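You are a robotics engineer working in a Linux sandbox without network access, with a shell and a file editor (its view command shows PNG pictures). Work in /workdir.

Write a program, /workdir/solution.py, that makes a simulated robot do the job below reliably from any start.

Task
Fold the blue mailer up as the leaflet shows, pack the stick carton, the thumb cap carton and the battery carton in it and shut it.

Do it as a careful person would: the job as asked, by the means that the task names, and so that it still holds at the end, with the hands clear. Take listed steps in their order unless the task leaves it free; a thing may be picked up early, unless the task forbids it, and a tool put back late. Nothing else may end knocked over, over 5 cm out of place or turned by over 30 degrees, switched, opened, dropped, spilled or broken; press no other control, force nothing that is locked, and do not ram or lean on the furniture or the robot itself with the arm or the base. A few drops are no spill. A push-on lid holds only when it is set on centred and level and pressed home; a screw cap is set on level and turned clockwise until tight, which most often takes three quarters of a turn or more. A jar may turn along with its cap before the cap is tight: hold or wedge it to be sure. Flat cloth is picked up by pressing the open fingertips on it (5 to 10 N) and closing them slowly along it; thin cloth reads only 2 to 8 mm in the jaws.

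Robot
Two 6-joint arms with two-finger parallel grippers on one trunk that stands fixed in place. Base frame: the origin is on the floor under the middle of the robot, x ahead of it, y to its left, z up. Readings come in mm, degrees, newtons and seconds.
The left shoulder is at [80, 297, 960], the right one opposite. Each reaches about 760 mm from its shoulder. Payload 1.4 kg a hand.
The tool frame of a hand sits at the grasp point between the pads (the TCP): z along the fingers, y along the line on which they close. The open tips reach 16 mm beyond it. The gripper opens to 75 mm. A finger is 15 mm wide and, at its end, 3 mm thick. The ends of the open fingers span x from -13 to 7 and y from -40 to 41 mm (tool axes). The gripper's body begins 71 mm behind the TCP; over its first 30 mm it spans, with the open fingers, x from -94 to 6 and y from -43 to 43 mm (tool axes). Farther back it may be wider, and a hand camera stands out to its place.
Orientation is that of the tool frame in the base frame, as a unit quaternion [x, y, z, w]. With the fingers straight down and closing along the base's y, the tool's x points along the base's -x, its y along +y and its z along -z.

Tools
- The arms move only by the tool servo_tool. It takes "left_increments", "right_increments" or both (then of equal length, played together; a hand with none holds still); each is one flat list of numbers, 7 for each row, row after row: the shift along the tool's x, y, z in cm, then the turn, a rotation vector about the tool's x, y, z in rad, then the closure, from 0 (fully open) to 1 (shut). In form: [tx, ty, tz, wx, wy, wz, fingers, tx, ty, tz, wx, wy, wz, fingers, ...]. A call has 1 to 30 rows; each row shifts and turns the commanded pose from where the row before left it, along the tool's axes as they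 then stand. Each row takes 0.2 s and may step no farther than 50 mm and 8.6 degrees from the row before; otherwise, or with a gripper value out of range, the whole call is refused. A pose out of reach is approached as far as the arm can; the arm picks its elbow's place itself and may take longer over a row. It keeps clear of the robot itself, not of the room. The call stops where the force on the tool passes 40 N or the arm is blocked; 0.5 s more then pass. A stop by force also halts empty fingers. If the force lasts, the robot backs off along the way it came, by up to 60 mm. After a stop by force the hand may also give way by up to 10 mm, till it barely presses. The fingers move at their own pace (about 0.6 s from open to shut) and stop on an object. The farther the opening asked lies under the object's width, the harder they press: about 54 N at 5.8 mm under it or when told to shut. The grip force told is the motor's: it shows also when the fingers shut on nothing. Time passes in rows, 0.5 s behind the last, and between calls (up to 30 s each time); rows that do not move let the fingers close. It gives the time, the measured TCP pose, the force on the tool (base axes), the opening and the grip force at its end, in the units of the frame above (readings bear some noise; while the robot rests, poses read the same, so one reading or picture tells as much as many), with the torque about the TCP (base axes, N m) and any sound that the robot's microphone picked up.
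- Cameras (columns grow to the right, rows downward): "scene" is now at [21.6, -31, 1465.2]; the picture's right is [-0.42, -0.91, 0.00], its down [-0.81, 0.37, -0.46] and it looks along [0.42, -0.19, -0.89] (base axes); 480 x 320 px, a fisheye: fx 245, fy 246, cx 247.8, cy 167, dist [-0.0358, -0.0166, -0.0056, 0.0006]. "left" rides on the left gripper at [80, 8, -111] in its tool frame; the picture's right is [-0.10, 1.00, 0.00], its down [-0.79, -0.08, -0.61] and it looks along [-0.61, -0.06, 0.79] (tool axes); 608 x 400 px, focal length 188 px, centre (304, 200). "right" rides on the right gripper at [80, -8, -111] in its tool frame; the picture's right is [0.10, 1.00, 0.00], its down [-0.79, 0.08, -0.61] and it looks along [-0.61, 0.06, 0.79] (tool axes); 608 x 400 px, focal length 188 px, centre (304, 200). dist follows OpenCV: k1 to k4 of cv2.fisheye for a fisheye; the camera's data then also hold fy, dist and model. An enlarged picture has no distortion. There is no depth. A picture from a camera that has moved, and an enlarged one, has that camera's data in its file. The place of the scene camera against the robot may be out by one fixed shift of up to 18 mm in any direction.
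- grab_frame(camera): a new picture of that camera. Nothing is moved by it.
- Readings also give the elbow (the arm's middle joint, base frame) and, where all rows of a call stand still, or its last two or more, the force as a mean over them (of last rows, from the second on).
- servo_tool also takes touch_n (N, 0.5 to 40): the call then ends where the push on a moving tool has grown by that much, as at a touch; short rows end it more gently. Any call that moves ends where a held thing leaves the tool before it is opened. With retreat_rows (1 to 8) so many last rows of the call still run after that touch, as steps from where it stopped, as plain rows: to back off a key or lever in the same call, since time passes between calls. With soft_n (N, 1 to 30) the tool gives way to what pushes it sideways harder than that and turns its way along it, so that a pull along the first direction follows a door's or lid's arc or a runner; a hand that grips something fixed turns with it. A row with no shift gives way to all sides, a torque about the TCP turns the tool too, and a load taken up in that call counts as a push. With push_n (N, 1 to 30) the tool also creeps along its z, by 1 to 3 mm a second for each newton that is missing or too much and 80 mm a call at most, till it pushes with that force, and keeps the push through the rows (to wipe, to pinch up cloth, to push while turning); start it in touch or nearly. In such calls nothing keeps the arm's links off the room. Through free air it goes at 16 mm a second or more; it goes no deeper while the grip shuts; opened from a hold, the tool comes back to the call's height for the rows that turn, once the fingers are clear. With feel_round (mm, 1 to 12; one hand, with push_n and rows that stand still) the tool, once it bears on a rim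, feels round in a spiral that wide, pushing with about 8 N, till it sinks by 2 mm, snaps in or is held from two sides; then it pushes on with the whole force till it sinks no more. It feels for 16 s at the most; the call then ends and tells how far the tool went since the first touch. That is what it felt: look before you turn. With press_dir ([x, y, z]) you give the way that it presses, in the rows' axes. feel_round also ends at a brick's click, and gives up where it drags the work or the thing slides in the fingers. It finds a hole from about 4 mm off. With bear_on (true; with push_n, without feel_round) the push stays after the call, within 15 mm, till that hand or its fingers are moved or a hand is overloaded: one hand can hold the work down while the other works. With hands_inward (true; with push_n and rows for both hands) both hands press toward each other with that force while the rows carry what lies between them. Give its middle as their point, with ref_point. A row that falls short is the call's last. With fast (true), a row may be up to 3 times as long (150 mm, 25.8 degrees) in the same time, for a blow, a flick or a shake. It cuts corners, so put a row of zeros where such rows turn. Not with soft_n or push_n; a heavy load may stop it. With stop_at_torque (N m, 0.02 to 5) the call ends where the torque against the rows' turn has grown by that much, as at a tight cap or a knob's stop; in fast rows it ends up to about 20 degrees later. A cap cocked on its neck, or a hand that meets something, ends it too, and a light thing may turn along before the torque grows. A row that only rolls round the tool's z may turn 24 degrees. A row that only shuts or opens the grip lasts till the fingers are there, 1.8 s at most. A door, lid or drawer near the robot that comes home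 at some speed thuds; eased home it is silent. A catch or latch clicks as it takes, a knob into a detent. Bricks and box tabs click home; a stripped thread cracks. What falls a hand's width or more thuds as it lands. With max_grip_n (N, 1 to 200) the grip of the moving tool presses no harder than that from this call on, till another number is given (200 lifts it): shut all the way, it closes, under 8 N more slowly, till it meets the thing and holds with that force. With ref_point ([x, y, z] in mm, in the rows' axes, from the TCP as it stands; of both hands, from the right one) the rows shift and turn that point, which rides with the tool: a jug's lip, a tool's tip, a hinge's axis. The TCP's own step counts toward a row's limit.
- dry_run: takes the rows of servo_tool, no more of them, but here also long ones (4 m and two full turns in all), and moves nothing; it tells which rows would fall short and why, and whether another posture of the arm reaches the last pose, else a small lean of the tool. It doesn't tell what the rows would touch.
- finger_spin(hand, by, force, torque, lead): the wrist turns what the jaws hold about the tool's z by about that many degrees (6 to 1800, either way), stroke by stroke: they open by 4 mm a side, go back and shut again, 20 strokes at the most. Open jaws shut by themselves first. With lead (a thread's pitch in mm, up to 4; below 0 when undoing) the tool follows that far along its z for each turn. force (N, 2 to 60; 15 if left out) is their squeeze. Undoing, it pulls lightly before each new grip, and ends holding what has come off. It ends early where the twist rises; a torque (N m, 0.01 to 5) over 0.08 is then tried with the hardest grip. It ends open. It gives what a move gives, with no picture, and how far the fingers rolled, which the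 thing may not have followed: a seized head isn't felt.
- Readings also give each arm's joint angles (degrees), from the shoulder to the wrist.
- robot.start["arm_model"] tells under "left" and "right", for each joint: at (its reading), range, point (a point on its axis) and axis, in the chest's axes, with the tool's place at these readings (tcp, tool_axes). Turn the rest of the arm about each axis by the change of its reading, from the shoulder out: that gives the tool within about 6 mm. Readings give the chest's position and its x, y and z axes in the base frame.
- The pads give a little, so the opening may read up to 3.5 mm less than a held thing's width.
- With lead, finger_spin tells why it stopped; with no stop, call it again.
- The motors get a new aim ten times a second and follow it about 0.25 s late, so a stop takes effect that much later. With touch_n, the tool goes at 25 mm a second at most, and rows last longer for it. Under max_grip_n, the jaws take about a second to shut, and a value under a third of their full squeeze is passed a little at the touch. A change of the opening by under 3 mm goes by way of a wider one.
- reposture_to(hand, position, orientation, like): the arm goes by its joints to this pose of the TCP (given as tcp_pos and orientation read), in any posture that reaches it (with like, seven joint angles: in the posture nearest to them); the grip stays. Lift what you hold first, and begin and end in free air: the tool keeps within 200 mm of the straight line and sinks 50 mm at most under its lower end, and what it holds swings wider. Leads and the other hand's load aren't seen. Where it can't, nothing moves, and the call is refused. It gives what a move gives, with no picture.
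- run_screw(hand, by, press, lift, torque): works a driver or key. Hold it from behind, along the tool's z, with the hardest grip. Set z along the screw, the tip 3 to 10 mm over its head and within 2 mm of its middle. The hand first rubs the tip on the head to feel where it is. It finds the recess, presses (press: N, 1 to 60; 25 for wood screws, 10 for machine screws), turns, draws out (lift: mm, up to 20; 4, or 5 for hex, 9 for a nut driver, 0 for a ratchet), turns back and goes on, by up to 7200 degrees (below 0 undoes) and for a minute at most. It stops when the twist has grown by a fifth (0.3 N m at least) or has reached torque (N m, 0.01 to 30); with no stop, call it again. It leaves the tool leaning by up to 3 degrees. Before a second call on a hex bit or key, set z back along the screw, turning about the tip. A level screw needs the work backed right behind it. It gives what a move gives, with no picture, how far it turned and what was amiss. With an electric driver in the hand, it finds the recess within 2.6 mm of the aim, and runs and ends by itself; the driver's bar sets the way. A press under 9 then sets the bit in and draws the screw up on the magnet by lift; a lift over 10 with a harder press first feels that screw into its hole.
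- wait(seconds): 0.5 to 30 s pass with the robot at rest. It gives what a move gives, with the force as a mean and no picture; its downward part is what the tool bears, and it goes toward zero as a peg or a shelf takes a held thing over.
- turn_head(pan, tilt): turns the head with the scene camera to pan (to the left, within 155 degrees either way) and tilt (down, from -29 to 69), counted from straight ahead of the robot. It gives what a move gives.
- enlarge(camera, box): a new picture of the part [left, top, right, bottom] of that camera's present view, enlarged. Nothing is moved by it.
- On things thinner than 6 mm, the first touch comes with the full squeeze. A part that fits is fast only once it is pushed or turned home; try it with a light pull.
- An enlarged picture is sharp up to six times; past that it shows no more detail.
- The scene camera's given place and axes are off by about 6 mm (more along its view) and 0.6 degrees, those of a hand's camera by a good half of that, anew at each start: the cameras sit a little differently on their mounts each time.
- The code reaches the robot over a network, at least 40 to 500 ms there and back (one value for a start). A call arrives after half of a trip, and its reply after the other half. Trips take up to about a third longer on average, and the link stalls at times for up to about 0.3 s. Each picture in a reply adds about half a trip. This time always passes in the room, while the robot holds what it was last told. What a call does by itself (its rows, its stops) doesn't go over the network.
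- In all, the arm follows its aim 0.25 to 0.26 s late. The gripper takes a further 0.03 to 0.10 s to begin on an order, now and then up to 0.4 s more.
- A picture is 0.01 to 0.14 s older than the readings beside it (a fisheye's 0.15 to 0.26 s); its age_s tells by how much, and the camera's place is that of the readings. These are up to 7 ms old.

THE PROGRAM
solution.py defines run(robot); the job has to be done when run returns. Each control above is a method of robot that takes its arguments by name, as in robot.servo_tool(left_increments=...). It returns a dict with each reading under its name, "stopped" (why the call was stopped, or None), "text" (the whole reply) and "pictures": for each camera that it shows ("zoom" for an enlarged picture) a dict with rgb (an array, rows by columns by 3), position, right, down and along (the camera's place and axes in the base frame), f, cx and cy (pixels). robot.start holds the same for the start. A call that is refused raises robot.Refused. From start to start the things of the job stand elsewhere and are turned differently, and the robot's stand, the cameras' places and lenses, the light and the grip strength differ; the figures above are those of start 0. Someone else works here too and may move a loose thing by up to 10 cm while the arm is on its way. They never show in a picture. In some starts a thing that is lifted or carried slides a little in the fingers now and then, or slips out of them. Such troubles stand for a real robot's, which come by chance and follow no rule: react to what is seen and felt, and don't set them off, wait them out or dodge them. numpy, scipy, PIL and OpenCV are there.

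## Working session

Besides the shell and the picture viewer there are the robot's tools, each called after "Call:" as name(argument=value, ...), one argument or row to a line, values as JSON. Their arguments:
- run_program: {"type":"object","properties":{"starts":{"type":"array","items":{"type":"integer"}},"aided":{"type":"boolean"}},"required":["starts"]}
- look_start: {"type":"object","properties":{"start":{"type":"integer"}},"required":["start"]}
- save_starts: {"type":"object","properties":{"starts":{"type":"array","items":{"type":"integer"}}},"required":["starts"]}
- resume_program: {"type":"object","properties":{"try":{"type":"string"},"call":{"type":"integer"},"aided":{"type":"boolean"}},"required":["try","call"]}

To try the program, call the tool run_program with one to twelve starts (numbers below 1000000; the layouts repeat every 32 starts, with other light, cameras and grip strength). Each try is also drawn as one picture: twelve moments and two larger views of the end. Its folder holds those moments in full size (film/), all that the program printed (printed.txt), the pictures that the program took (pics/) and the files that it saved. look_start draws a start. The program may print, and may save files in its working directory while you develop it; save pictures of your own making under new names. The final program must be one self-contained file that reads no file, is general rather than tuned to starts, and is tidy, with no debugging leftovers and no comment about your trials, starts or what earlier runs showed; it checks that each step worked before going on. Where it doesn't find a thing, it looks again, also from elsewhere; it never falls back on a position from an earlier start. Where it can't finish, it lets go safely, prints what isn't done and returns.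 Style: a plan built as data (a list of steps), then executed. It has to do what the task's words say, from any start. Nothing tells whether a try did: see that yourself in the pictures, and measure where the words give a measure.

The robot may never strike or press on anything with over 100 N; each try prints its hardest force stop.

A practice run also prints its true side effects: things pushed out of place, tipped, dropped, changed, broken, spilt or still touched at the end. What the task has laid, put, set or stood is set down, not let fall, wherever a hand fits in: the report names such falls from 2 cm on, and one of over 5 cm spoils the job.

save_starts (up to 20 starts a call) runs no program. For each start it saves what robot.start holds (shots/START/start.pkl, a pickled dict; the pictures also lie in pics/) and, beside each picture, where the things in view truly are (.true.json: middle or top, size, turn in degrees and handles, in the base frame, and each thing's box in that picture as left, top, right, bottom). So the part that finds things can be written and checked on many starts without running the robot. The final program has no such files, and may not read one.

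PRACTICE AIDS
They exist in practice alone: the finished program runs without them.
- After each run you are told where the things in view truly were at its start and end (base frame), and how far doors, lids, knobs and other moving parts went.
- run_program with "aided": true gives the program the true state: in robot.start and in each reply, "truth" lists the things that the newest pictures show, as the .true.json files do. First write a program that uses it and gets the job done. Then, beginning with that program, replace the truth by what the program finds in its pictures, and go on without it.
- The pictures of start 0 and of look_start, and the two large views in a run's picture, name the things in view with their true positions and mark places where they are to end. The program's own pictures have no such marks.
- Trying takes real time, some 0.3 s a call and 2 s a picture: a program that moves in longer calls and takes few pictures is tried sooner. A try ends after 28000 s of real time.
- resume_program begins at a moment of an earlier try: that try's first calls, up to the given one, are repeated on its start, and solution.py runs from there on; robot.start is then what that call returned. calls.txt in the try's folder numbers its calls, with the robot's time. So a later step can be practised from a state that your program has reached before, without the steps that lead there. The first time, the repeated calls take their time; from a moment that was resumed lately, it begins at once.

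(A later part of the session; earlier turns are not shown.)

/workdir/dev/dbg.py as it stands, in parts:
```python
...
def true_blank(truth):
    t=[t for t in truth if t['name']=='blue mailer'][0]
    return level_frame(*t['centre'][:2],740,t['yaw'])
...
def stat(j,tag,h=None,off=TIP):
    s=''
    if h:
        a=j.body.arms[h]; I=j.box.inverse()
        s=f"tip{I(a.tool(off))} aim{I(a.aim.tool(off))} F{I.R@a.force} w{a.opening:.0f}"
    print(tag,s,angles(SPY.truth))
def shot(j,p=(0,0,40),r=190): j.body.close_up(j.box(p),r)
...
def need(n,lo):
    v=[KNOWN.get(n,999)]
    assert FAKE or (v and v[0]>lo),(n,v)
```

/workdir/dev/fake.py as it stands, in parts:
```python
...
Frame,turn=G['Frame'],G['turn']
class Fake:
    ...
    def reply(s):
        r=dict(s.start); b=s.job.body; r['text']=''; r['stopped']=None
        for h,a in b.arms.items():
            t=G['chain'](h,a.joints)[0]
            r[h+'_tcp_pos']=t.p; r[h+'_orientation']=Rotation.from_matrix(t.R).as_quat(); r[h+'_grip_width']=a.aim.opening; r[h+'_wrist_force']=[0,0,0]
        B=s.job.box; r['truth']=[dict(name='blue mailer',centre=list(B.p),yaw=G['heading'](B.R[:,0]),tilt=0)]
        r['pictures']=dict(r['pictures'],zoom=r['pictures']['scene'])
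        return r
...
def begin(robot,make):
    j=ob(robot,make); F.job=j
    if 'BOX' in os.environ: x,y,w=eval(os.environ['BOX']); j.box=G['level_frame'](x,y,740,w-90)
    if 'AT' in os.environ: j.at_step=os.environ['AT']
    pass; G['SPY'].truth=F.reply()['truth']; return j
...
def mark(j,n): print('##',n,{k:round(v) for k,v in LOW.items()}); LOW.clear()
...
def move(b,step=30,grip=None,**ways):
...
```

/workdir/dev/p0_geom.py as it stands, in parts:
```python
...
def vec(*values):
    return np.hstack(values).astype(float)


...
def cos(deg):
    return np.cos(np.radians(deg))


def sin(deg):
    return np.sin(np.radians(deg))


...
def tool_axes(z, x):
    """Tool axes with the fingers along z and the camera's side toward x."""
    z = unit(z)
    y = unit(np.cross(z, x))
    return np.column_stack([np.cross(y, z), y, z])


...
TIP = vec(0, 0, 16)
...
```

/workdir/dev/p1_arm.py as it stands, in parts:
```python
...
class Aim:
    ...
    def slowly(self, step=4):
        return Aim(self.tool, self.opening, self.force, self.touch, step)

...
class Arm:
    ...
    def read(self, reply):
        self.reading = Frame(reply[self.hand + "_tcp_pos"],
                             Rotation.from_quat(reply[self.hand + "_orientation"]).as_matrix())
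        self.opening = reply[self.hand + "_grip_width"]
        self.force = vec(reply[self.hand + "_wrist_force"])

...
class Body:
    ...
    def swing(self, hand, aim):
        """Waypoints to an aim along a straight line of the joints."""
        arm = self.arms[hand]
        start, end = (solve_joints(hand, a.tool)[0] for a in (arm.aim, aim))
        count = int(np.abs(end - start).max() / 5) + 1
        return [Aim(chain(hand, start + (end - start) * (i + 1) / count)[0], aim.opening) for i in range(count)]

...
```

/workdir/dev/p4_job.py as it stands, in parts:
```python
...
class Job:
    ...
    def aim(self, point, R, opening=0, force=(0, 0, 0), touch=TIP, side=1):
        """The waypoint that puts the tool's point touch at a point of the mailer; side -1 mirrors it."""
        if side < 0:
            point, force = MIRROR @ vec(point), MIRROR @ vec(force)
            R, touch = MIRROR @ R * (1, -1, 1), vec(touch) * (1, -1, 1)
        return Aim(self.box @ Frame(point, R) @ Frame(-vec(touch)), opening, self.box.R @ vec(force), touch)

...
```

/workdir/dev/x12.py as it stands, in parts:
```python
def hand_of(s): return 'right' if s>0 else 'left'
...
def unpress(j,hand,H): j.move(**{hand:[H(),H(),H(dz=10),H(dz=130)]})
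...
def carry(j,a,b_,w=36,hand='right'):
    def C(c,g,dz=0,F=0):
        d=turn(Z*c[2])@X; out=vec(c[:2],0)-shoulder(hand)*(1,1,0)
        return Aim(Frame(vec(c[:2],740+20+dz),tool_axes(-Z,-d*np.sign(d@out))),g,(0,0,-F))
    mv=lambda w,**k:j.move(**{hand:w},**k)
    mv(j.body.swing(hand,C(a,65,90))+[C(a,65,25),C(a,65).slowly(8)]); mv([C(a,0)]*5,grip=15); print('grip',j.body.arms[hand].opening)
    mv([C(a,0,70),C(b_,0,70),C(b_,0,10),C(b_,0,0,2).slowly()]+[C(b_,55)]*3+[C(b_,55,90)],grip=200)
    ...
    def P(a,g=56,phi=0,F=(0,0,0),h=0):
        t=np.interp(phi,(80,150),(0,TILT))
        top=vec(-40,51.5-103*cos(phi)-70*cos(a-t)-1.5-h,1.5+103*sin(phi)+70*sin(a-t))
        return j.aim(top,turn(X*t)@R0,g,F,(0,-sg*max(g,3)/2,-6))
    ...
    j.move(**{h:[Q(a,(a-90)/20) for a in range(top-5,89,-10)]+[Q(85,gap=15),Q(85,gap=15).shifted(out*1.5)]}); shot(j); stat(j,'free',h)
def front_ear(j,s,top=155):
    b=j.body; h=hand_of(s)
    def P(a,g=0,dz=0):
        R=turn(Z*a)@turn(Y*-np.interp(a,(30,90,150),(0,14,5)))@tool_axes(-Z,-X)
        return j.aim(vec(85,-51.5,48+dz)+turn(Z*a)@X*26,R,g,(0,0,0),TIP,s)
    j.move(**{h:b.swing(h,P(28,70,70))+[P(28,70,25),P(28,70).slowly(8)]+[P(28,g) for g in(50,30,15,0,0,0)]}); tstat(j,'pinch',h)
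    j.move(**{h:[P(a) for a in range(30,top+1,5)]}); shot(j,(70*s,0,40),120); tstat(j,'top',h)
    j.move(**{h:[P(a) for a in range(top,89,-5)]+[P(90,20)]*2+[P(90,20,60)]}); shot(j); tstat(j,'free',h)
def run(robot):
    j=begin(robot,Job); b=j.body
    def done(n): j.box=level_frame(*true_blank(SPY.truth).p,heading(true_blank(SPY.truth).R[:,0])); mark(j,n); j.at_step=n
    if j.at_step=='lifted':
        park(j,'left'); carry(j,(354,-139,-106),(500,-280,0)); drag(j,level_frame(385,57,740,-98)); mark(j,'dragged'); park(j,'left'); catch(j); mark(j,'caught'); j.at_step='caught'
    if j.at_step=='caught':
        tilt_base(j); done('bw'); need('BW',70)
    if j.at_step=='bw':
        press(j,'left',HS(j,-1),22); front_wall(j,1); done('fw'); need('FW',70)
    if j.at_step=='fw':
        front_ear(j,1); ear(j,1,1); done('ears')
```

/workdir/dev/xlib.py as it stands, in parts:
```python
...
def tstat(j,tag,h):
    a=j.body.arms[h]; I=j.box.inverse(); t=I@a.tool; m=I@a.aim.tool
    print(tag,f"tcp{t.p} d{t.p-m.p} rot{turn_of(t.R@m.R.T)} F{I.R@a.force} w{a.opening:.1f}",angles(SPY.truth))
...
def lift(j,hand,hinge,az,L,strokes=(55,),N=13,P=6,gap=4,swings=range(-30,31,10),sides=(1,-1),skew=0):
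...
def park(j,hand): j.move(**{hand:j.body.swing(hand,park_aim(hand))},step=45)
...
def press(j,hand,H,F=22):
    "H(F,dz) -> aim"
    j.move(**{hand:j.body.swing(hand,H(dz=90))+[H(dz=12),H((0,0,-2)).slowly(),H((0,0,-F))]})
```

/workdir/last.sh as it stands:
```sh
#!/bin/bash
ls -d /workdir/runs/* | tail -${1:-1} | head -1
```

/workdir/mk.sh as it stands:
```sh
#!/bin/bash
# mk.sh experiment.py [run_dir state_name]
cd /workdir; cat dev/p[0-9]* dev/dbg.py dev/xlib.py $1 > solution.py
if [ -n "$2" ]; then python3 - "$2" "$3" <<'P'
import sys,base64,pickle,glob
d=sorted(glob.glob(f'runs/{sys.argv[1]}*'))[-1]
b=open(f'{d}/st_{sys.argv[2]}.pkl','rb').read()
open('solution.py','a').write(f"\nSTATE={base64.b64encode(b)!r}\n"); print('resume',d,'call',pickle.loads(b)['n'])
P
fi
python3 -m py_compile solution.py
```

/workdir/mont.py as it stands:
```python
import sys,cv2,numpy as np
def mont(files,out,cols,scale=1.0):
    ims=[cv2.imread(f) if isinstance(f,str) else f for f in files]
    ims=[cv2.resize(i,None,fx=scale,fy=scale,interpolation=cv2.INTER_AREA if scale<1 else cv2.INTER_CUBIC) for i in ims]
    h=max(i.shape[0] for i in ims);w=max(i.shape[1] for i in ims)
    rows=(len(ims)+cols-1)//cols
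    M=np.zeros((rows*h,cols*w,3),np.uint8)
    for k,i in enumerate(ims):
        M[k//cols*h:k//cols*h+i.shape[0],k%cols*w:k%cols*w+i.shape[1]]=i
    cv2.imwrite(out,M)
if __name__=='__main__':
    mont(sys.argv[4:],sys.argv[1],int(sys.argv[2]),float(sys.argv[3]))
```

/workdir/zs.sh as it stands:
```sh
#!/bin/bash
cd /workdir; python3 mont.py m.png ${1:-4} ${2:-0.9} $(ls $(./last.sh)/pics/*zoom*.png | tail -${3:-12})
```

```bash
cd /workdir; python3 - <<'P'
s=open('dev/x12.py').read()
s=s[:s.index('def run(robot)')]
s=s.replace("def front_ear(j,s,top=155):","def front_ear(j,s,top=155,a0=28):").replace("P(28,70,70))+[P(28,70,25),P(28,70).slowly(8)]+[P(28,g)","P(a0,70,70))+[P(a0,70,25),P(a0,70).slowly(8)]+[P(a0,g)").replace("range(30,top+1,5)]}); shot(j,(70*s,0,40),120); tstat(j,'top',h)","range(a0+2,top+1,5)]}); shot(j,(70*s,0,40),120); tstat(j,'top',h)")
open('dev/xlib.py','a').write(s)
P
cat > dev/x13.py <<'P'
def HI(j,s): return lambda F=(0,0,0),dz=0: j.aim((-45,0,3+dz),turn(Y*-18)@turn(X*25)@tool_axes(-Z,-Y),0,F,(6,0,15),s)
def roll(j,s):
    b=j.body; h=hand_of(s); mv=lambda w,**k:j.move(**{h:w},**k)
    u=lambda a:vec(cos(a),0,sin(a))
    RR=lambda t:turn(Y*t)@turn(X*22)@tool_axes(-Z,-Y)
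    def U(p,t,g=0,F=(0,0,0)): return j.aim(p,RR(t),g,F,(0,g/2,16),s)
    def K(al,rho,r,t,g=0,F=1.5):
        be=al+rho; p=vec(88.2,0,1.5)+71.1*u(al)+6.8*u(al+rho/2)+r*u(be)+5*u(be-90)
        return U(p,t,g,F*u(be+90))
    def V(t,g,z,F=(-3,0,-2),close=None): return j.aim((89.7,0,z),RR(t),g if close is None else close,F,(0,-g/2,16),s)
    mv(b.swing(h,U((262,0,70),55))+[U((255,0,16),55),U((250,0,8),55).slowly(),U((215,0,9),55).slowly(8)]); shot(j,(170*s,0,30),120); stat(j,'under',h)
    mv([K(8,35,45,55),K(20,42,45,55),K(38,50,42,52),K(55,55,40,50)],step=12); shot(j,(100*s,0,50),120); stat(j,'55',h)
    mv([K(60,56,40,50,30),K(65,58,40,50,60),K(78,60,38,50,60),V(50,60,52)],step=12); shot(j,(70*s,0,50),120); tstat(j,'90',h)
    mv([V(40,58,42),V(25,49,38)],step=12); shot(j,(70*s,0,50),120); tstat(j,'120',h)
    mv([V(10,38,28),V(3,34,24)],step=12); shot(j,(70*s,0,50),120); tstat(j,'150',h); mark(j,'prelock')
    mv([V(0,g,24,(-1,0,0)) for g in (26,18,10)]+[V(0,10,24,(0,0,0),0)]*4,grip=30); shot(j,(70*s,0,50),120); tstat(j,'lock',h); print(b.reply['text'])
    mv([V(0,10,24,(0,0,0),30)]*3,grip=200); tstat(j,'open',h)
    mv([V(0,10,130,(0,0,0),30)]); park(j,h); shot(j,(70*s,0,50),120); tstat(j,'away',h)
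def run(robot):
    j=begin(robot,Job); b=j.body
    def done(n): j.box=true_blank(SPY.truth); mark(j,n); j.at_step=n
    if j.at_step=='fw':
        j.box=true_blank(SPY.truth); park(j,'left'); carry(j,(354,-139,-106),(500,-280,0))
        lift(j,'right',(164,27),180,71,(55,),sides=(1,)); j.box=true_blank(SPY.truth); front_ear(j,1,a0=3); done('ear')
    if j.at_step=='ear':
        press(j,'left',HI(j,1),15); stat(j,'hold','left'); roll(j,1); unpress(j,'left',HI(j,1)); park(j,'left'); shot(j); done('rolled')
P
./mk.sh dev/x13.py 031 fw; python3 dev/fake.py | grep -E '!!|##|choose'
```

```text
resume runs/031_start11 call 63
   choose (6.0, 1, -20) 10.0
## ear {'lm': 12, 'lc': 99, 'rm': 3, 'rc': 93}
## prelock {'lm': 18, 'lc': 48, 'rm': 28, 'rc': 94}
## rolled {'rm': 15, 'rc': 98, 'lm': 12, 'lc': 60}
```

Call:
resume_program(
  try="031_start11",
  call=63,
  aided=true,
)

```text
start 11: the program ran to its end; ended at 224 s after 40 calls; force stops 0; side effects: none; picture: runs/047_start11/film.png
truly, at the start (base frame, mm): blue mailer middle [407.0, 59.0, 741.0], turned -83.0 degrees; stick carton middle [381.0, -243.0, 748.0], turned 163.0 degrees; blue mailer inside top [411.0, 59.0, 743.0], turned -83.0 degrees; thumb cap carton middle [583.0, -174.0, 748.0], turned 2.0 degrees; battery carton middle [354.0, -139.0, 748.0], turned -106.0 degrees; blue mailer front wall middle [321.0, 48.0, 741.0], turned to 0.0 degrees (shut 90.0, open 0.0); blue mailer right front ear middle [336.0, -59.0, 741.0], turned to -0.0 degrees (shut 90.0, open 0.0); blue mailer left front ear middle [308.0, 155.0, 741.0], turned to -0.0 degrees (shut 90.0, open 0.0); blue mailer right inner wall middle [432.0, -140.0, 741.0], turned to -0.0 degrees (shut 90.0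, open 0.0); blue mailer right wall top middle [428.0, -103.0, 741.0], turned to -0.0 degrees (shut 90.0, open 0.0); blue mailer right outer wall middle [423.0, -64.0, 741.0], turned to -0.0 degrees (shut 90.0, open 0.0); blue mailer left outer wall middle [391.0, 182.0, 741.0], turned to -0.0 degrees (shut 90.0, open 0.0); blue mailer left wall top middle [386.0, 220.0, 741.0], turned to -0.0 degrees (shut 90.0, open 0.0); blue mailer back wall middle [493.0, 70.0, 741.0], turned to -0.0 degrees (shut 90.0, open 0.0); blue mailer right back ear middle [505.0, -37.0, 741.0], turned to 0.0 degrees (shut 90.0, open 0.0); blue mailer left inner wall middle [381.0, 258.0, 741.0], turned to -0.0 degrees (shut 90.0, open 0.0)
truly, at the end (base frame, mm): blue mailer middle [303.0, 72.0, 742.0], turned -21.0 degrees; stick carton middle [381.0, -243.0, 748.0], turned 163.0 degrees; blue mailer inside top [305.0, 76.0, 743.0], turned -21.0 degrees; thumb cap carton middle [583.0, -174.0, 748.0], turned 2.0 degrees; battery carton middle [498.0, -280.0, 748.0], turned -179.0 degrees; yellow lead middle [400.0, 383.0, 743.0]; blue mailer left lid wing middle [268.0, 269.0, 742.0], turned to 1.1 degrees (shut 90.0, open 0.0); black lead middle [401.0, 468.0, 743.0]; blue mailer tuck flap middle [393.0, 309.0, 742.0], turned to -0.0 degrees (shut 90.0, open 0.0); blue mailer lid middle [365.0, 233.0, 742.0], turned to 0.1 degrees (shut 90.0, open 0.0); yellow plug middle [473.0, 397.0, 746.0], turned -97.0 degrees; yellow plug middle [468.0, 352.0, 746.0], turned -97.0 degrees; black plug middle [470.0, 445.0, 746.0], turned -90.0 degrees; blue mailer left back ear middle [233.0, 190.0, 742.0], turned to 1.2 degrees (shut 90.0, open 0.0); black plug middle [470.0, 491.0, 746.0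], turned -90.0 degrees; red plug middle [473.0, 539.0, 746.0], turned -90.0 degrees
truly, parts that move: blue mailer front wall turns from 90 (shut) to 0 (open) degrees: 0 at the start, 0 to 151.4 on the way, 81 at the end; blue mailer right front ear turns from 90 (shut) to 0 (open) degrees: -0 at the start, -46 to 98.8 on the way, 52.7 at the end; blue mailer left front ear turns from 90 (shut) to 0 (open) degrees: -0 at the start, -46 to -0 on the way, -20.9 at the end; blue mailer right inner wall turns from 90 (shut) to 0 (open) degrees: -0 at the start, -0 to 12.9 on the way, 0.5 at the end; blue mailer right wall top turns from 90 (shut) to 0 (open) degrees: -0 at the start, -0.5 to 2 on the way, -0.2 at the end; blue mailer right outer wall turns from 90 (shut) to 0 (open) degrees: -0 at the start, -0.1 to 0.3 on the way, 0 at the end; blue mailer left outer wall turns from 90 (shut) to 0 (open) degrees: -0 at the start, -0.9 to 0.2 on the way, -0.9 at the end; blue mailer left wall top turns from 90 (shut) to 0 (open) degrees: -0 at the start, -0 to 0.1 on the way, 0 at the end
.4] w0 M(316,51,742) -27 t0 FW=86 LBE=1 LFE=-23 RFE=41
STOPPED ['right hand out of reach, approached as far as the arm can: row 1 (row 1: joint 4 at its end (1 is at the shoulder); short by 9.0 mm and 2.0 degrees)']
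55 tip[152.4 -69.1  75.6] aim[152.4 -69.1  75.6] F[-1.5 -0.9  0. ] w0 M(316,51,742) -27 t0 FW=86 LBE=1 LFE=-23 RFE=41
STOPPED ['right hand out of reach, approached as far as the arm can: row 4 (row 4: joint 4 at its end (1 is at the shoulder); short by 11.0 mm and 2.0 degrees)']
90 tcp[147.6 -42.7  87.3] d[0. 0. 0.] rot[0. 0. 0.] F[-3.7 -2.7 -0.5] w17.1 M(316,51,742) -27 t0 FW=86 LBE=1 LFE=-23 RFE=41
120 tcp[ 50.1 -19.3  59.7] d[-23.7 -13.3  -2.1] rot[-3.8  5.4  0.1] F[2.6 2.7 0. ] w49.0 M(300,79,742) -27 t1 FW=86 LBE=1 LFE=-23 RFE=74
150 tcp[ 46.9 -20.8  36.5] d[-26.6 -14.8  -3.2] rot[-3.8  6.   0.7] F[ 0.7  2.7 -0.9] w34.2 M(297,81,742) -28 t2 FW=86 LBE=1 LFE=-22 RFE=72
## prelock call 94 M(297,81,742) -28 t2 FW=86 LBE=1 LFE=-22 RFE=72
lock tcp[ 75.2 -15.2  41. ] d[-9.5 -9.2  2.2] rot[-2.5  2.6 -0.1] F[-1.5 -1.4 -0.5] w2.3 M(306,69,746) -20 t1 FW=81 LBE=1 LFE=-21 RFE=83
time: 210.0
left_tcp_pos: [278.9, 83.5, 851.1]
left_orientation: [-0.514, 0.821, 0.016, 0.248]
left_wrist_force: [-0.9, -0.3, 1.3]
left_mean force: [0.25, -0.07, 0.59]
left_wrist_torque: [0.03, 0.05, -0.02]
left_grip_width: 0.0
left_gripper_force: 40.8
left_joint angles: [53.2, 10.1, 0.0, 124.8, 44.5, 118.8, 117.2]
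left_elbow: [100.0, 247.0, 1220.0]
right_tcp_pos: [370.0, 11.7, 785.3]
right_orientation: [-0.482, 0.854, 0.136, 0.141]
right_wrist_force: [-2.0, -0.6, -0.5]
right_mean force: [-1.09, -0.69, -0.22]
right_wrist_torque: [-0.04, -0.03, -0.04]
right_grip_width: 2.3
right_gripper_force: 32.7
right_joint angles: [42.3, 39.6, 0.0, 97.5, 23.4, 78.5, -14.7]
right_elbow: [198.9, -173.0, 1163.0]
right joints allow a turn about the tool's z of: [140.0, -20.0]
chest position: [-0.1, -0.2, 960.0]
chest axes: [[1.0, 0.0, 0.0], [0.0, 1.0, 0.0], [0.0, 0.0, 1.0]]
head pan, tilt: [8.3, 61.6]
open tcp[ 75.6 -15.2  41.1] d[-9.1 -9.2  2.3] rot[-2.5  2.6 -0.1] F[-1.1 -0.   0.2] w30.4 M(307,70,742) -20 t0 FW=81 LBE=1 LFE=-21 LOW=-1 RFE=64
away tcp[ 162.3 -424.2  245.1] d[-1.5 -1.4 15.1] rot[-2.   2.3  0.3] F[3.9 0.2 2.1] w0.0 M(303,72,742) -21 t0 FW=81 LBE=1 LFE=-21 LOW=-1 RFE=53
STOPPED ['left hand out of reach, approached as far as the arm can: row 1 (row 1: joint 6 at its end (1 is at the shoulder); short by 18.0 mm and 1.0 degrees)']
## rolled call 103 M(303,72,742) -21 t0 LBE=1 LLW=1
```

```bash
cd /workdir; head -16 runs/047*/printed.txt; ./zs.sh 4 0.7 12
```

```text
grip 35.3
   choose (6.0, 1, -20) 10.0
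down tcp[205.1  21.4  16.6] d[ 2.5 -6.7 -1.2] rot[-1.1 -2.1  0.4] F[-2.9 -2.4 18.8] w74.5 M(405,58,742) -83 t0 FW=88 RFE=-23
near tcp[201.8  20.7  17. ] d[ 3.2 -7.4 -1.1] rot[-1.  -1.8  0.4] F[ 2.9 -2.1 11.3] w68.0 M(405,57,742) -83 t0 FW=88 RFE=-23
shut tcp[203.9  21.   16.6] d[ 4.8 -7.1 -1.5] rot[-1.1 -2.3  0.4] F[ 0.2  0.3 15.6] w68.0 M(405,57,742) -83 t0 FW=88 RFE=-23
12 tcp[197.5  21.1  25.5] d[ 3.9 -7.  -1.6] rot[-1.5 -0.8  0. ] F[ 2.1 -2.6 15. ] w68.0 M(405,57,742) -83 t0 FW=88 RFE=-23 RIW=13 RWT=2
stroke tcp[165.4  21.9  24. ] d[ -3.8  -6.2 -16.9] rot[-0.7  2.1 -1. ] F[-0.5  2.5  7.4] w23.6 M(405,53,742) -83 t0 FW=88 RFE=-23 RIW=1
pinch tcp[110.7 -53.5  61.7] d[-0.2 -3.4 -2.3] rot[-0.4 -0.  -0.1] F[ 0.4 -1.3  1.3] w1.9 M(400,55,741) -82 t0 FW=90 LFE=-23 RFE=2
top tcp[ 62.3 -39.2  64.9] d[-0.4  1.9  1. ] rot[ 0.5 -0.3 -0.2] F[-1.3  3.2  1.9] w1.9 M(318,51,742) -27 t0 FW=85 LFE=-23 RFE=99
free tcp[ 87.6 -30.3 123. ] d[ 2.6 -0.9 -0.6] rot[-0.2  0.1 -0.3] F[ 1.1 -2.  -0.3] w20.1 M(316,51,742) -27 t0 FW=86 LFE=-23 RFE=41
## ear call 83 M(316,51,742) -27 t0 FW=86 LFE=-23 RFE=41
STOPPED ['left hand out of reach, approached as far as the arm can: row 28 (row 28: joint 6 at its end (1 is at the shoulder); short by 5.0 mm and 1.0 degrees)']
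hold tip[-46.7  20.2  95.1] aim[-46.7  20.2  95.1] F[0.4 0.3 0. ] w0 M(316,51,742) -27 t0 FW=86 LBE=1 LFE=-23 RFE=41
STOPPED ['right hand out of reach, approached as far as the arm can: row 14 (row 14: joint 4 at its end (1 is at the shoulder); short by 3.0 mm and 2.0 degrees)']
under tip[152.8 -69.9  76.3] aim[152.8 -69.9  76.3] F[ 0.4 -0.4  0.4] w0 M(316,51,742) -27 t0 FW=86 LBE=1 LFE=-23 RFE=41
STOPPED ['right hand out of reach, approached as far as the arm can: row 1 (row 1: joint 4 at its end (1 is at the shoulder); short by 9.0 mm and 2.0 degrees)']
```

View /workdir/m.png

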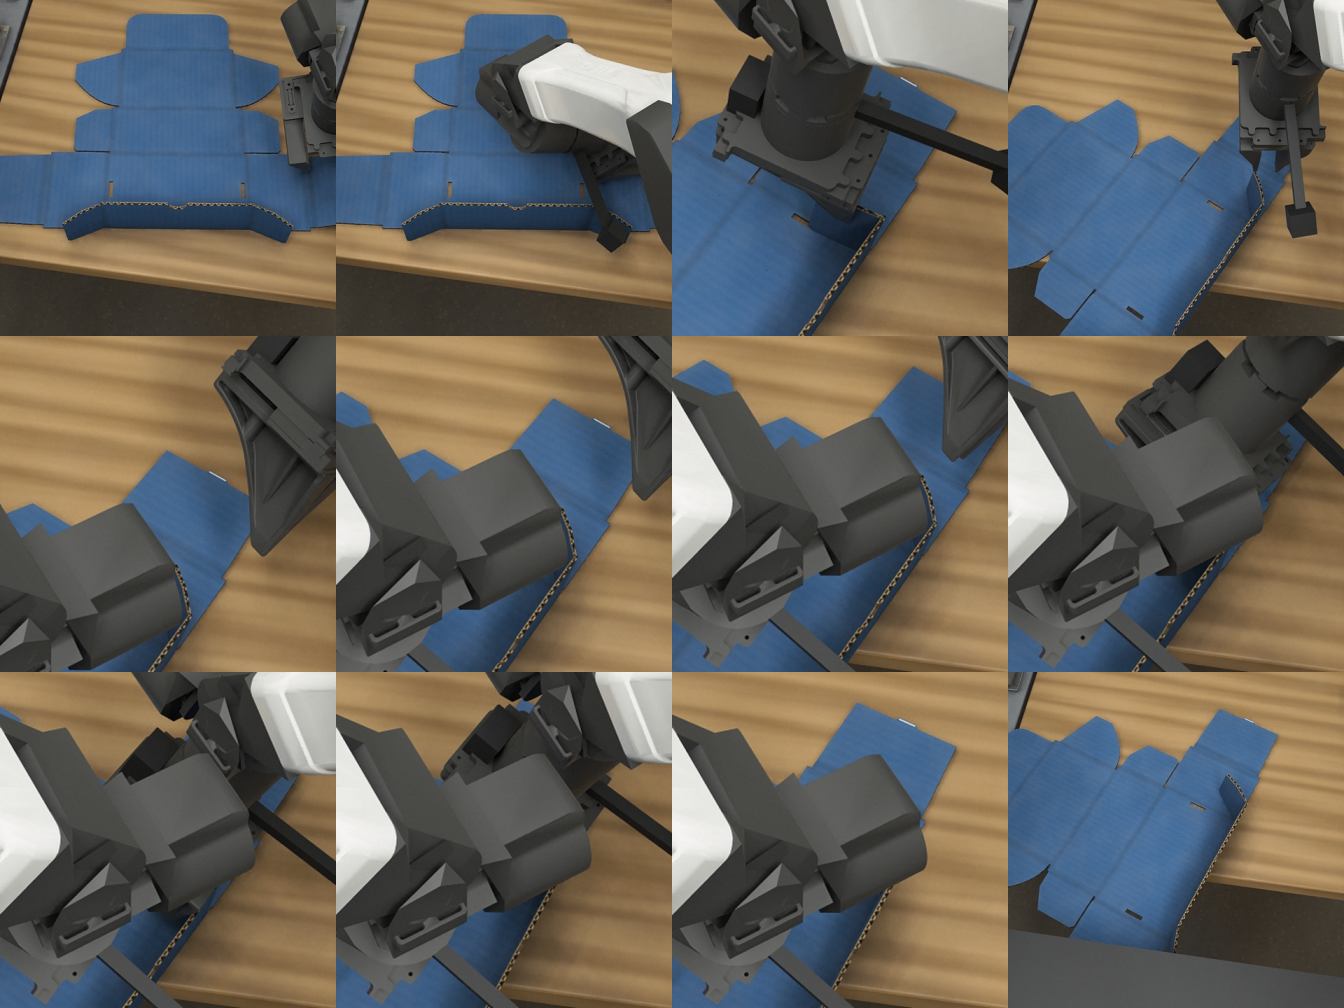

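```bash
cd /workdir
python3 - <<'P'
s=open('dev/x13.py').read()
s=s[:s.index('def run(robot)')]
s=s.replace("def HI(j,s): return lambda F=(0,0,0),dz=0: j.aim((-45,0,3+dz),turn(Y*-18)@turn(X*25)@tool_axes(-Z,-Y),0,F,(6,0,15),s)",
"""def G(j,s,g=0,F=0,dz=0,roll=0): return j.aim((-40,-51.5,46+dz),turn(Y*(-28-roll))@tool_axes(-Z,-X),g,(0,0,-F),TIP,s)
def grasp(j,s,F=12):
    h=hand_of(-s); j.move(**{h:j.body.swing(h,G(j,s,50,dz=70))+[G(j,s,50,dz=35),G(j,s,50).slowly(10)]+[G(j,s,g) for g in(35,20,10,0,0,0)]+[G(j,s,0,F)]},grip=200); tstat(j,'grasp',h)
def ungrasp(j,s):
    h=hand_of(-s); j.move(**{h:[G(j,s),G(j,s)]+[G(j,s,30)]*3+[G(j,s,30,dz=80)]}); park(j,h)""")
s=s.replace("""    mv(b.swing(h,U((262,0,70),55))+[U((255,0,16),55),U((250,0,8),55).slowly(),U((215,0,9),55).slowly(8)]); shot(j,(170*s,0,30),120); stat(j,'under',h)
    mv([K(8,35,45,55),""","""    o=hand_of(-s); j.move(**{o:[G(j,s),G(j,s,dz=35,roll=3).slowly(8)],h:b.swing(h,U((275,-10,70),55))}); shot(j,(100*s,0,30),170); tstat(j,'lifted',o)
    mv([U((265,-10,16),55),U((260,-10,10),55).slowly(),U((205,-5,12),55).slowly(8)]); shot(j,(170*s,0,30),120); stat(j,'under',h)
    j.move(**{o:[G(j,s,dz=5).slowly(8),G(j,s).slowly(),G(j,s,0,12)]}); shot(j,(170*s,0,30),120); tstat(j,'lowered',o); j.box=true_blank(SPY.truth); mark(j,'under')
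    mv([K(8,35,45,55),""")
s+='''def run(robot):
    j=begin(robot,Job); b=j.body
    def done(n): j.box=true_blank(SPY.truth); mark(j,n); j.at_step=n
    if j.at_step=='fw':
        j.box=true_blank(SPY.truth); park(j,'left'); carry(j,(354,-139,-106),(500,-280,0)); park(j,'right')
        grasp(j,1); done('held')
    if j.at_step=='held':
        front_ear(j,1,a0=3); done('ear'); need('RFE',65)
    if j.at_step=='ear':
        roll(j,1); ungrasp(j,1); shot(j); done('rolled')
'''
open('dev/x13.py','w').write(s)
P
./mk.sh dev/x13.py 031 fw; python3 dev/fake.py | grep -E '!!|##|choose'
```

```text
resume runs/031_start11 call 63
## held {'lm': 12, 'lc': 99, 'rm': 15, 'rc': 99}
   !! arms 3 mm at row 32 balls [18, 23]
   !! arms -22 mm at row 29 balls [19, 19]
   !! arms -22 mm at row 1 balls [19, 19]
## ear {'rm': 3, 'rc': 93}
## under {'lm': 50, 'lc': 99, 'rm': 28, 'rc': 99}
## prelock {'rm': 31, 'rc': 94}
   !! arms 25 mm at row 0 balls [8, 15]
## rolled {'rm': 15, 'rc': 98, 'lm': 12, 'lc': 99}
```

```bash
cd /workdir; sed -i 's/j.aim((-40,-51.5,46+dz),turn(Y\*(-28-roll))/j.aim((-68,-51.5,46+dz),turn(Y*(-40-roll))/' dev/x13.py; ./mk.sh dev/x13.py 031 fw; python3 dev/fake.py | grep -E '!!|##|choose'
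```

```text
resume runs/031_start11 call 63
## held {'lm': 12, 'lc': 97, 'rm': 15, 'rc': 99}
   !! arms 9 mm at row 30 balls [8, 19]
   !! arms 9 mm at row 0 balls [8, 19]
## ear {'rm': 3, 'rc': 93}
## under {'lm': 39, 'lc': 97, 'rm': 28, 'rc': 99}
## prelock {'rm': 31, 'rc': 94}
## rolled {'rm': 15, 'rc': 98, 'lm': 12, 'lc': 99}
```

Call:
resume_program(
  try="031_start11",
  call=63,
  aided=true,
)

```text
start 11: the program ran to its end; ended at 224 s after 37 calls; force stops 0; side effects: none; picture: runs/048_start11/film.png
truly, at the start (base frame, mm): blue mailer middle [407.0, 59.0, 741.0], turned -83.0 degrees; stick carton middle [381.0, -243.0, 748.0], turned 163.0 degrees; blue mailer inside top [411.0, 59.0, 743.0], turned -83.0 degrees; thumb cap carton middle [583.0, -174.0, 748.0], turned 2.0 degrees; battery carton middle [354.0, -139.0, 748.0], turned -106.0 degrees; blue mailer front wall middle [321.0, 48.0, 741.0], turned to 0.0 degrees (shut 90.0, open 0.0); blue mailer right front ear middle [336.0, -59.0, 741.0], turned to -0.0 degrees (shut 90.0, open 0.0); blue mailer left front ear middle [308.0, 155.0, 741.0], turned to -0.0 degrees (shut 90.0, open 0.0); blue mailer right inner wall middle [432.0, -140.0, 741.0], turned to -0.0 degrees (shut 90.0, open 0.0); blue mailer right wall top middle [428.0, -103.0, 741.0], turned to -0.0 degrees (shut 90.0, open 0.0); blue mailer right outer wall middle [423.0, -64.0, 741.0], turned to -0.0 degrees (shut 90.0, open 0.0); blue mailer left outer wall middle [391.0, 182.0, 741.0], turned to -0.0 degrees (shut 90.0, open 0.0); blue mailer left wall top middle [386.0, 220.0, 741.0], turned to -0.0 degrees (shut 90.0, open 0.0); blue mailer back wall middle [493.0, 70.0, 741.0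], turned to -0.0 degrees (shut 90.0, open 0.0); blue mailer right back ear middle [505.0, -37.0, 741.0], turned to 0.0 degrees (shut 90.0, open 0.0); blue mailer left inner wall middle [381.0, 258.0, 741.0], turned to -0.0 degrees (shut 90.0, open 0.0)
truly, at the end (base frame, mm): blue mailer middle [402.0, 60.0, 742.0], turned -81.0 degrees; stick carton middle [381.0, -243.0, 748.0], turned 163.0 degrees; blue mailer inside top [406.0, 61.0, 743.0], turned -81.0 degrees; thumb cap carton middle [583.0, -174.0, 748.0], turned 2.0 degrees; battery carton middle [498.0, -280.0, 748.0], turned -180.0 degrees; yellow lead middle [401.0, 374.0, 743.0]; black lead middle [401.0, 468.0, 743.0]; blue mailer left inner wall middle [370.0, 259.0, 742.0], turned to -0.0 degrees (shut 90.0, open 0.0); yellow plug middle [473.0, 397.0, 746.0], turned -90.0 degrees; black plug middle [470.0, 445.0, 746.0], turned -90.0 degrees; yellow plug middle [473.0, 351.0, 746.0], turned -90.0 degrees; blue mailer left wall top middle [376.0, 221.0, 742.0], turned to -0.0 degrees (shut 90.0, open 0.0); blue mailer left front ear middle [328.0, 157.0, 775.0], turned to -14.7 degrees (shut 90.0, open 0.0); blue mailer left outer wall middle [383.0, 183.0, 742.0], turned to 0.2 degrees (shut 90.0, open 0.0); blue mailer left back ear middle [470.0, 181.0, 742.0], turned to 0.2 degrees (shut 90.0, open 0.0); blue mailer right wall top middle [424.0, -71.0, 799.0], turned to 55.8 degrees (shut 90.0, open 0.0)
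truly, parts that move: blue mailer front wall turns from 90 (shut) to 0 (open) degrees: 0 at the start, 0 to 91.5 on the way, 88 at the end; blue mailer right front ear turns from 90 (shut) to 0 (open) degrees: -0 at the start, -23.1 to 150.3 on the way, 84.4 at the end; blue mailer left front ear turns from 90 (shut) to 0 (open) degrees: -0 at the start, -23.1 to -0 on the way, -14.7 at the end; blue mailer right inner wall turns from 90 (shut) to 0 (open) degrees: -0 at the start, -0 to 84.6 on the way, 41.9 at the end; blue mailer right wall top turns from 90 (shut) to 0 (open) degrees: -0 at the start, -0 to 99.7 on the way, 55.8 at the end; blue mailer right outer wall turns from 90 (shut) to 0 (open) degrees: -0 at the start, -0 to 90.4 on the way, 49.8 at the end; blue mailer left outer wall turns from 90 (shut) to 0 (open) degrees: -0 at the start, -0 to 0.2 on the way, 0.2 at the end; blue mailer left wall top turns from 90 (shut) to 0 (open) degrees: -0 at the start, -0 to -0 on the way, -0 at the end
-0.8 -2.7] rot[0.2 0.6 0. ] F[ 0.5 -0.9 -1.6] w2.3 M(402,58,773) -82 t7 FW=84 LFE=-7 RFE=81
under tip[206.4  -6.9  11.2] aim[205.  -5.  12.] F[ 2.1  1.6 -3.2] w0 M(402,58,773) -82 t7 FW=84 LFE=-7 RFE=81 ROW=1
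lowered tcp[-79.8 -53.   53.8] d[-1.5 -1.5 -4.5] rot[-0.1  0.6  0.2] F[-2.  -1.  14.3] w2.3 M(402,60,742) -81 t0 FW=90 LFE=-7 RFE=81 RIW=5 ROW=10 RWT=5
## under call 83 M(402,60,742) -81 t0 FW=90 LFE=-7 RFE=81 RIW=5 ROW=10 RWT=5
55 tip[119.7  -3.3 103.8] aim[120.9   0.  105.8] F[ 0.9 -0.9 -0.9] w0 M(403,60,742) -81 t0 FW=90 LFE=-6 RFE=88 RIW=5 ROW=71 RWT=6
90 tcp[ 81.6 -10.6  82.2] d[-0.2 -4.6 -2.4] rot[-1.2  0.  -0.1] F[ 4.2 -0.4  3.9] w59.7 M(403,60,741) -81 t0 FW=90 LFE=-6 RFE=90 RIW=11 ROW=90 RWT=53
120 tcp[ 72.  -10.1  62.6] d[-1.8 -4.1  0.8] rot[-0.7  0.4  0.2] F[ 3.1 -3.5  3.6] w51.7 M(403,60,741) -81 t0 FW=90 LFE=-6 RFE=90 RIW=12 ROW=90 RWT=99
150 tcp[71.7 -7.4 44.5] d[-1.8 -1.4  4.8] rot[-0.2  0.4  0.3] F[ 4.8 -3.   4. ] w34.2 M(403,60,741) -81 t0 FW=90 LFE=-6 RFE=90 RIW=51 ROW=90 RWT=100
## prelock call 91 M(403,60,741) -81 t0 FW=90 LFE=-6 RFE=90 RIW=51 ROW=90 RWT=100
lock tcp[81.  -5.7 44.8] d[-3.7  0.3  6. ] rot[ 0.1  1.8 -0.2] F[ 2.5 -2.4  3.4] w19.0 M(403,60,741) -81 t0 FW=90 LFE=-6 RFE=90 RIW=85 ROW=90 RWT=82
time: 209.4
left_tcp_pos: [340.7, 127.0, 791.5]
left_orientation: [0.606, 0.724, -0.226, 0.241]
left_wrist_force: [-1.4, 2.1, 13.7]
left_mean force: [-1.44, 1.65, 13.36]
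left_wrist_torque: [-0.25, -0.05, 0.09]
left_grip_width: 2.3
left_gripper_force: 52.8
left_joint angles: [20.7, 18.6, 0.0, 134.6, 6.5, 56.5, -53.0]
left_elbow: [158.1, 262.9, 1210.1]
right_tcp_pos: [406.1, -11.1, 788.7]
right_orientation: [-0.039, 0.979, 0.064, 0.19]
right_wrist_force: [-2.0, -2.8, 3.4]
right_mean force: [0.49, -0.58, 3.13]
right_wrist_torque: [0.57, 0.14, 0.02]
right_grip_width: 19.0
right_gripper_force: 29.0
right_joint angles: [39.5, 38.5, 0.0, 99.0, 20.6, 97.3, 33.5]
right_elbow: [202.1, -183.0, 1167.0]
right joints allow a turn about the tool's z of: [80.0, -150.0]
chest position: [-0.3, -0.3, 960.0]
chest axes: [[1.0, 0.0, 0.0003], [0.0, 1.0, 0.0001], [-0.0003, -0.0001, 1.0]]
head pan, tilt: [8.3, 61.6]
open tcp[81.3 -5.3 45.1] d[-3.4  0.7  6.3] rot[ 0.2  1.7 -0.1] F[-0.5  0.5 -0.1] w29.6 M(403,60,742) -81 t0 FW=90 LFE=-6 RFE=89 RIW=77 ROW=89 RWT=84
away tcp[ 434.1 -202.7  231.3] d[ 0.4 -0.3  1.3] rot[0.1 0.2 0.2] F[1.  2.6 0.5] w0.0 M(403,60,742) -81 t0 FW=91 LFE=-6 RFE=87 RIW=42 ROW=50 RWT=56
## rolled call 100 M(402,60,742) -81 t0 LFE=-15
```

```bash
cd /workdir; head -9 runs/048*/printed.txt; ./zs.sh 4 0.7 12
```

```text
grip 35.3
grasp tcp[-78.4 -53.8  53.8] d[-0.1 -2.3 -4.5] rot[-0.4  0.4 -0.2] F[-1.5  0.1 16. ] w2.3 M(403,58,742) -82 t0 FW=91 LFE=-8 RFE=-23
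## held call 70 M(403,58,742) -82 t0 FW=91 LFE=-8 RFE=-23
pinch tcp[109.5 -52.4  63.4] d[-1.4 -2.3 -0.6] rot[-0.4  0.1 -0.4] F[0.7 0.1 1.6] w2.3 M(403,58,742) -82 t0 FW=91 LFE=-8 RFE=4
top tcp[ 62.6 -36.9  63.8] d[-0.1  4.2 -0.1] rot[-0.1  1.3 -3. ] F[0.8 3.1 1.5] w2.3 M(405,59,742) -81 t0 FW=91 LFE=-6 RFE=150
free tcp[ 86.8 -29.9 122.6] d[ 1.8 -0.5 -0.9] rot[-0.4 -0.3 -0.3] F[-0.   0.4 -0.7] w20.1 M(403,57,742) -82 t0 FW=90 LFE=-6 RFE=81
## ear call 77 M(403,57,742) -82 t0 FW=90 LFE=-6 RFE=81
lifted tcp[-80.5 -52.3  90. ] d[-1.6 -0.8 -2.7] rot[0.2 0.6 0. ] F[ 0.5 -0.9 -1.6] w2.3 M(402,58,773) -82 t7 FW=84 LFE=-7 RFE=81
under tip[206.4  -6.9  11.2] aim[205.  -5.  12.] F[ 2.1  1.6 -3.2] w0 M(402,58,773) -82 t7 FW=84 LFE=-7 RFE=81 ROW=1
```

View /workdir/m.png

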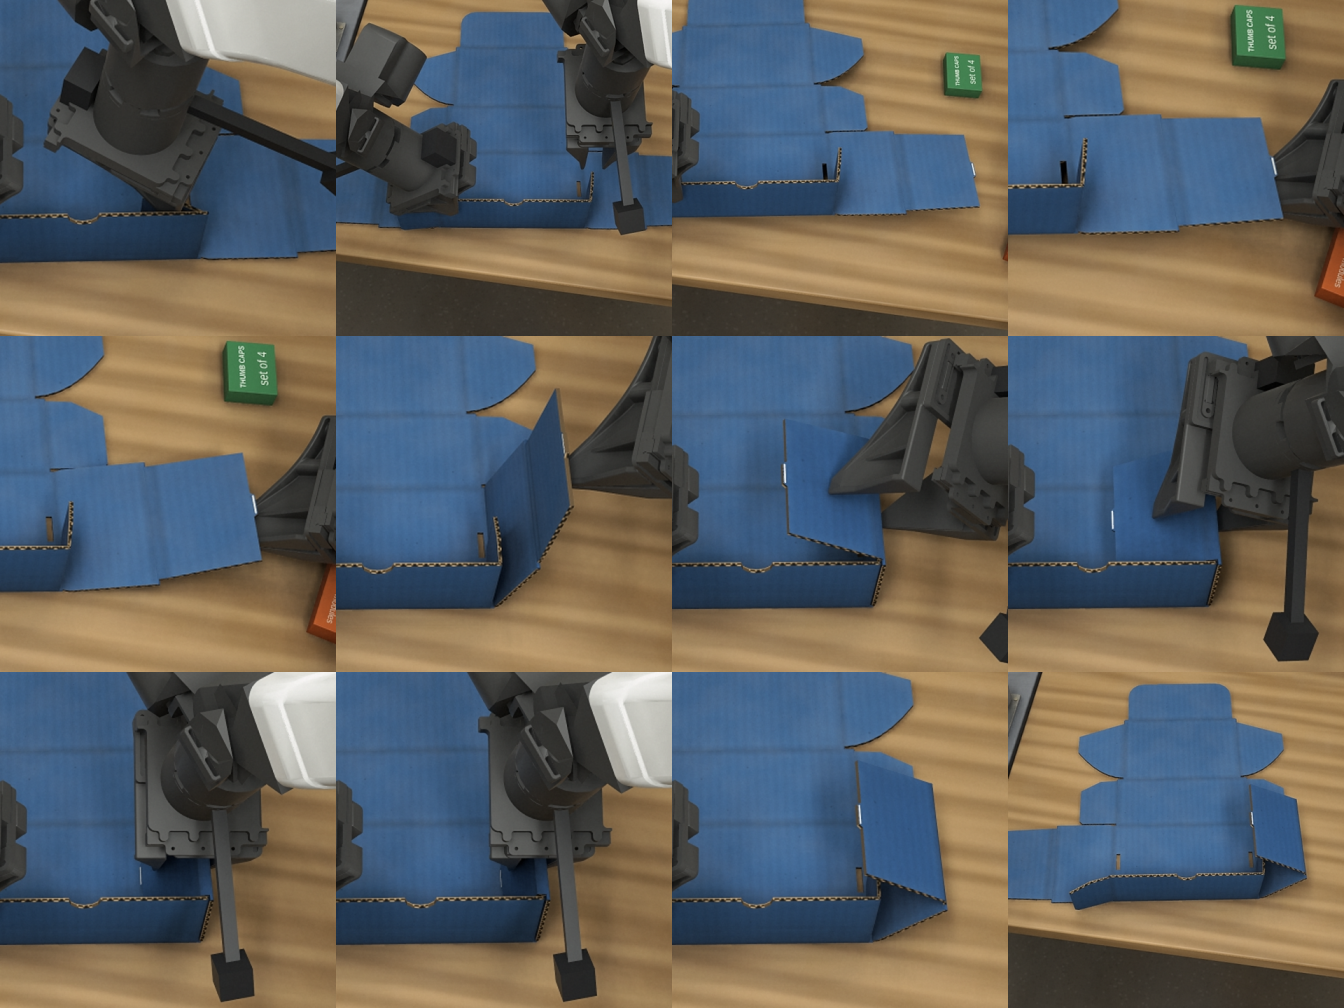

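```bash
cd /workdir
cat > dev/x14.py <<'P'
def snd(j): print('   ',[l for l in j.body.reply['text'].splitlines() if 'sound' in l.lower() or 'click' in l.lower()], j.body.reply['right_gripper_force'])
def run(robot):
    j=begin(robot,Job); b=j.body; s=1; h='right'; mv=lambda w,**k:j.move(**{h:w},**k)
    RR=lambda t:turn(Y*t)@turn(X*22)@tool_axes(-Z,-Y)
    def V(t,g,z,F=(-3,0,-2),close=None): return j.aim((89.7,0,z),RR(t),g if close is None else close,F,(0,-g/2,16),s)
    mv([V(0,34,12,(-1,0,-3))]*2); tstat(j,'deep',h)
    mv([V(0,g,12,(-1,0,0)) for g in (26,18)]+[V(0,14,12,(0,0,0),0)]*4,grip=30); tstat(j,'30',h); snd(j)
    mv([V(0,12,12,(0,0,0),0)]*4,grip=200); tstat(j,'54',h); snd(j)
    mv([V(0,10,12,(0,0,0),30)]*3); tstat(j,'open',h); snd(j)
    mv([V(0,10,12,(0,0,0),0)]*5); tstat(j,'again',h); snd(j)
    mv([V(0,10,12,(0,0,0),30)]*3); tstat(j,'open',h); snd(j)
    mv([V(0,10,130,(0,0,0),30)]); shot(j,(70*s,0,50),120); tstat(j,'away',h); mark(j,'locked')
P
sed -n '/^def G(/,/^def roll/p' dev/x13.py | head -n -1 >> dev/xlib.py; sed -n '/^def roll/,/^def run/p' dev/x13.py | head -n -1 >> dev/xlib.py
./mk.sh dev/x14.py 048 prelock; python3 dev/fake.py | grep -E '!!|##|choose'
```

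```text
resume runs/048_start11 call 91
## locked {'rm': 46, 'rc': 91}
```

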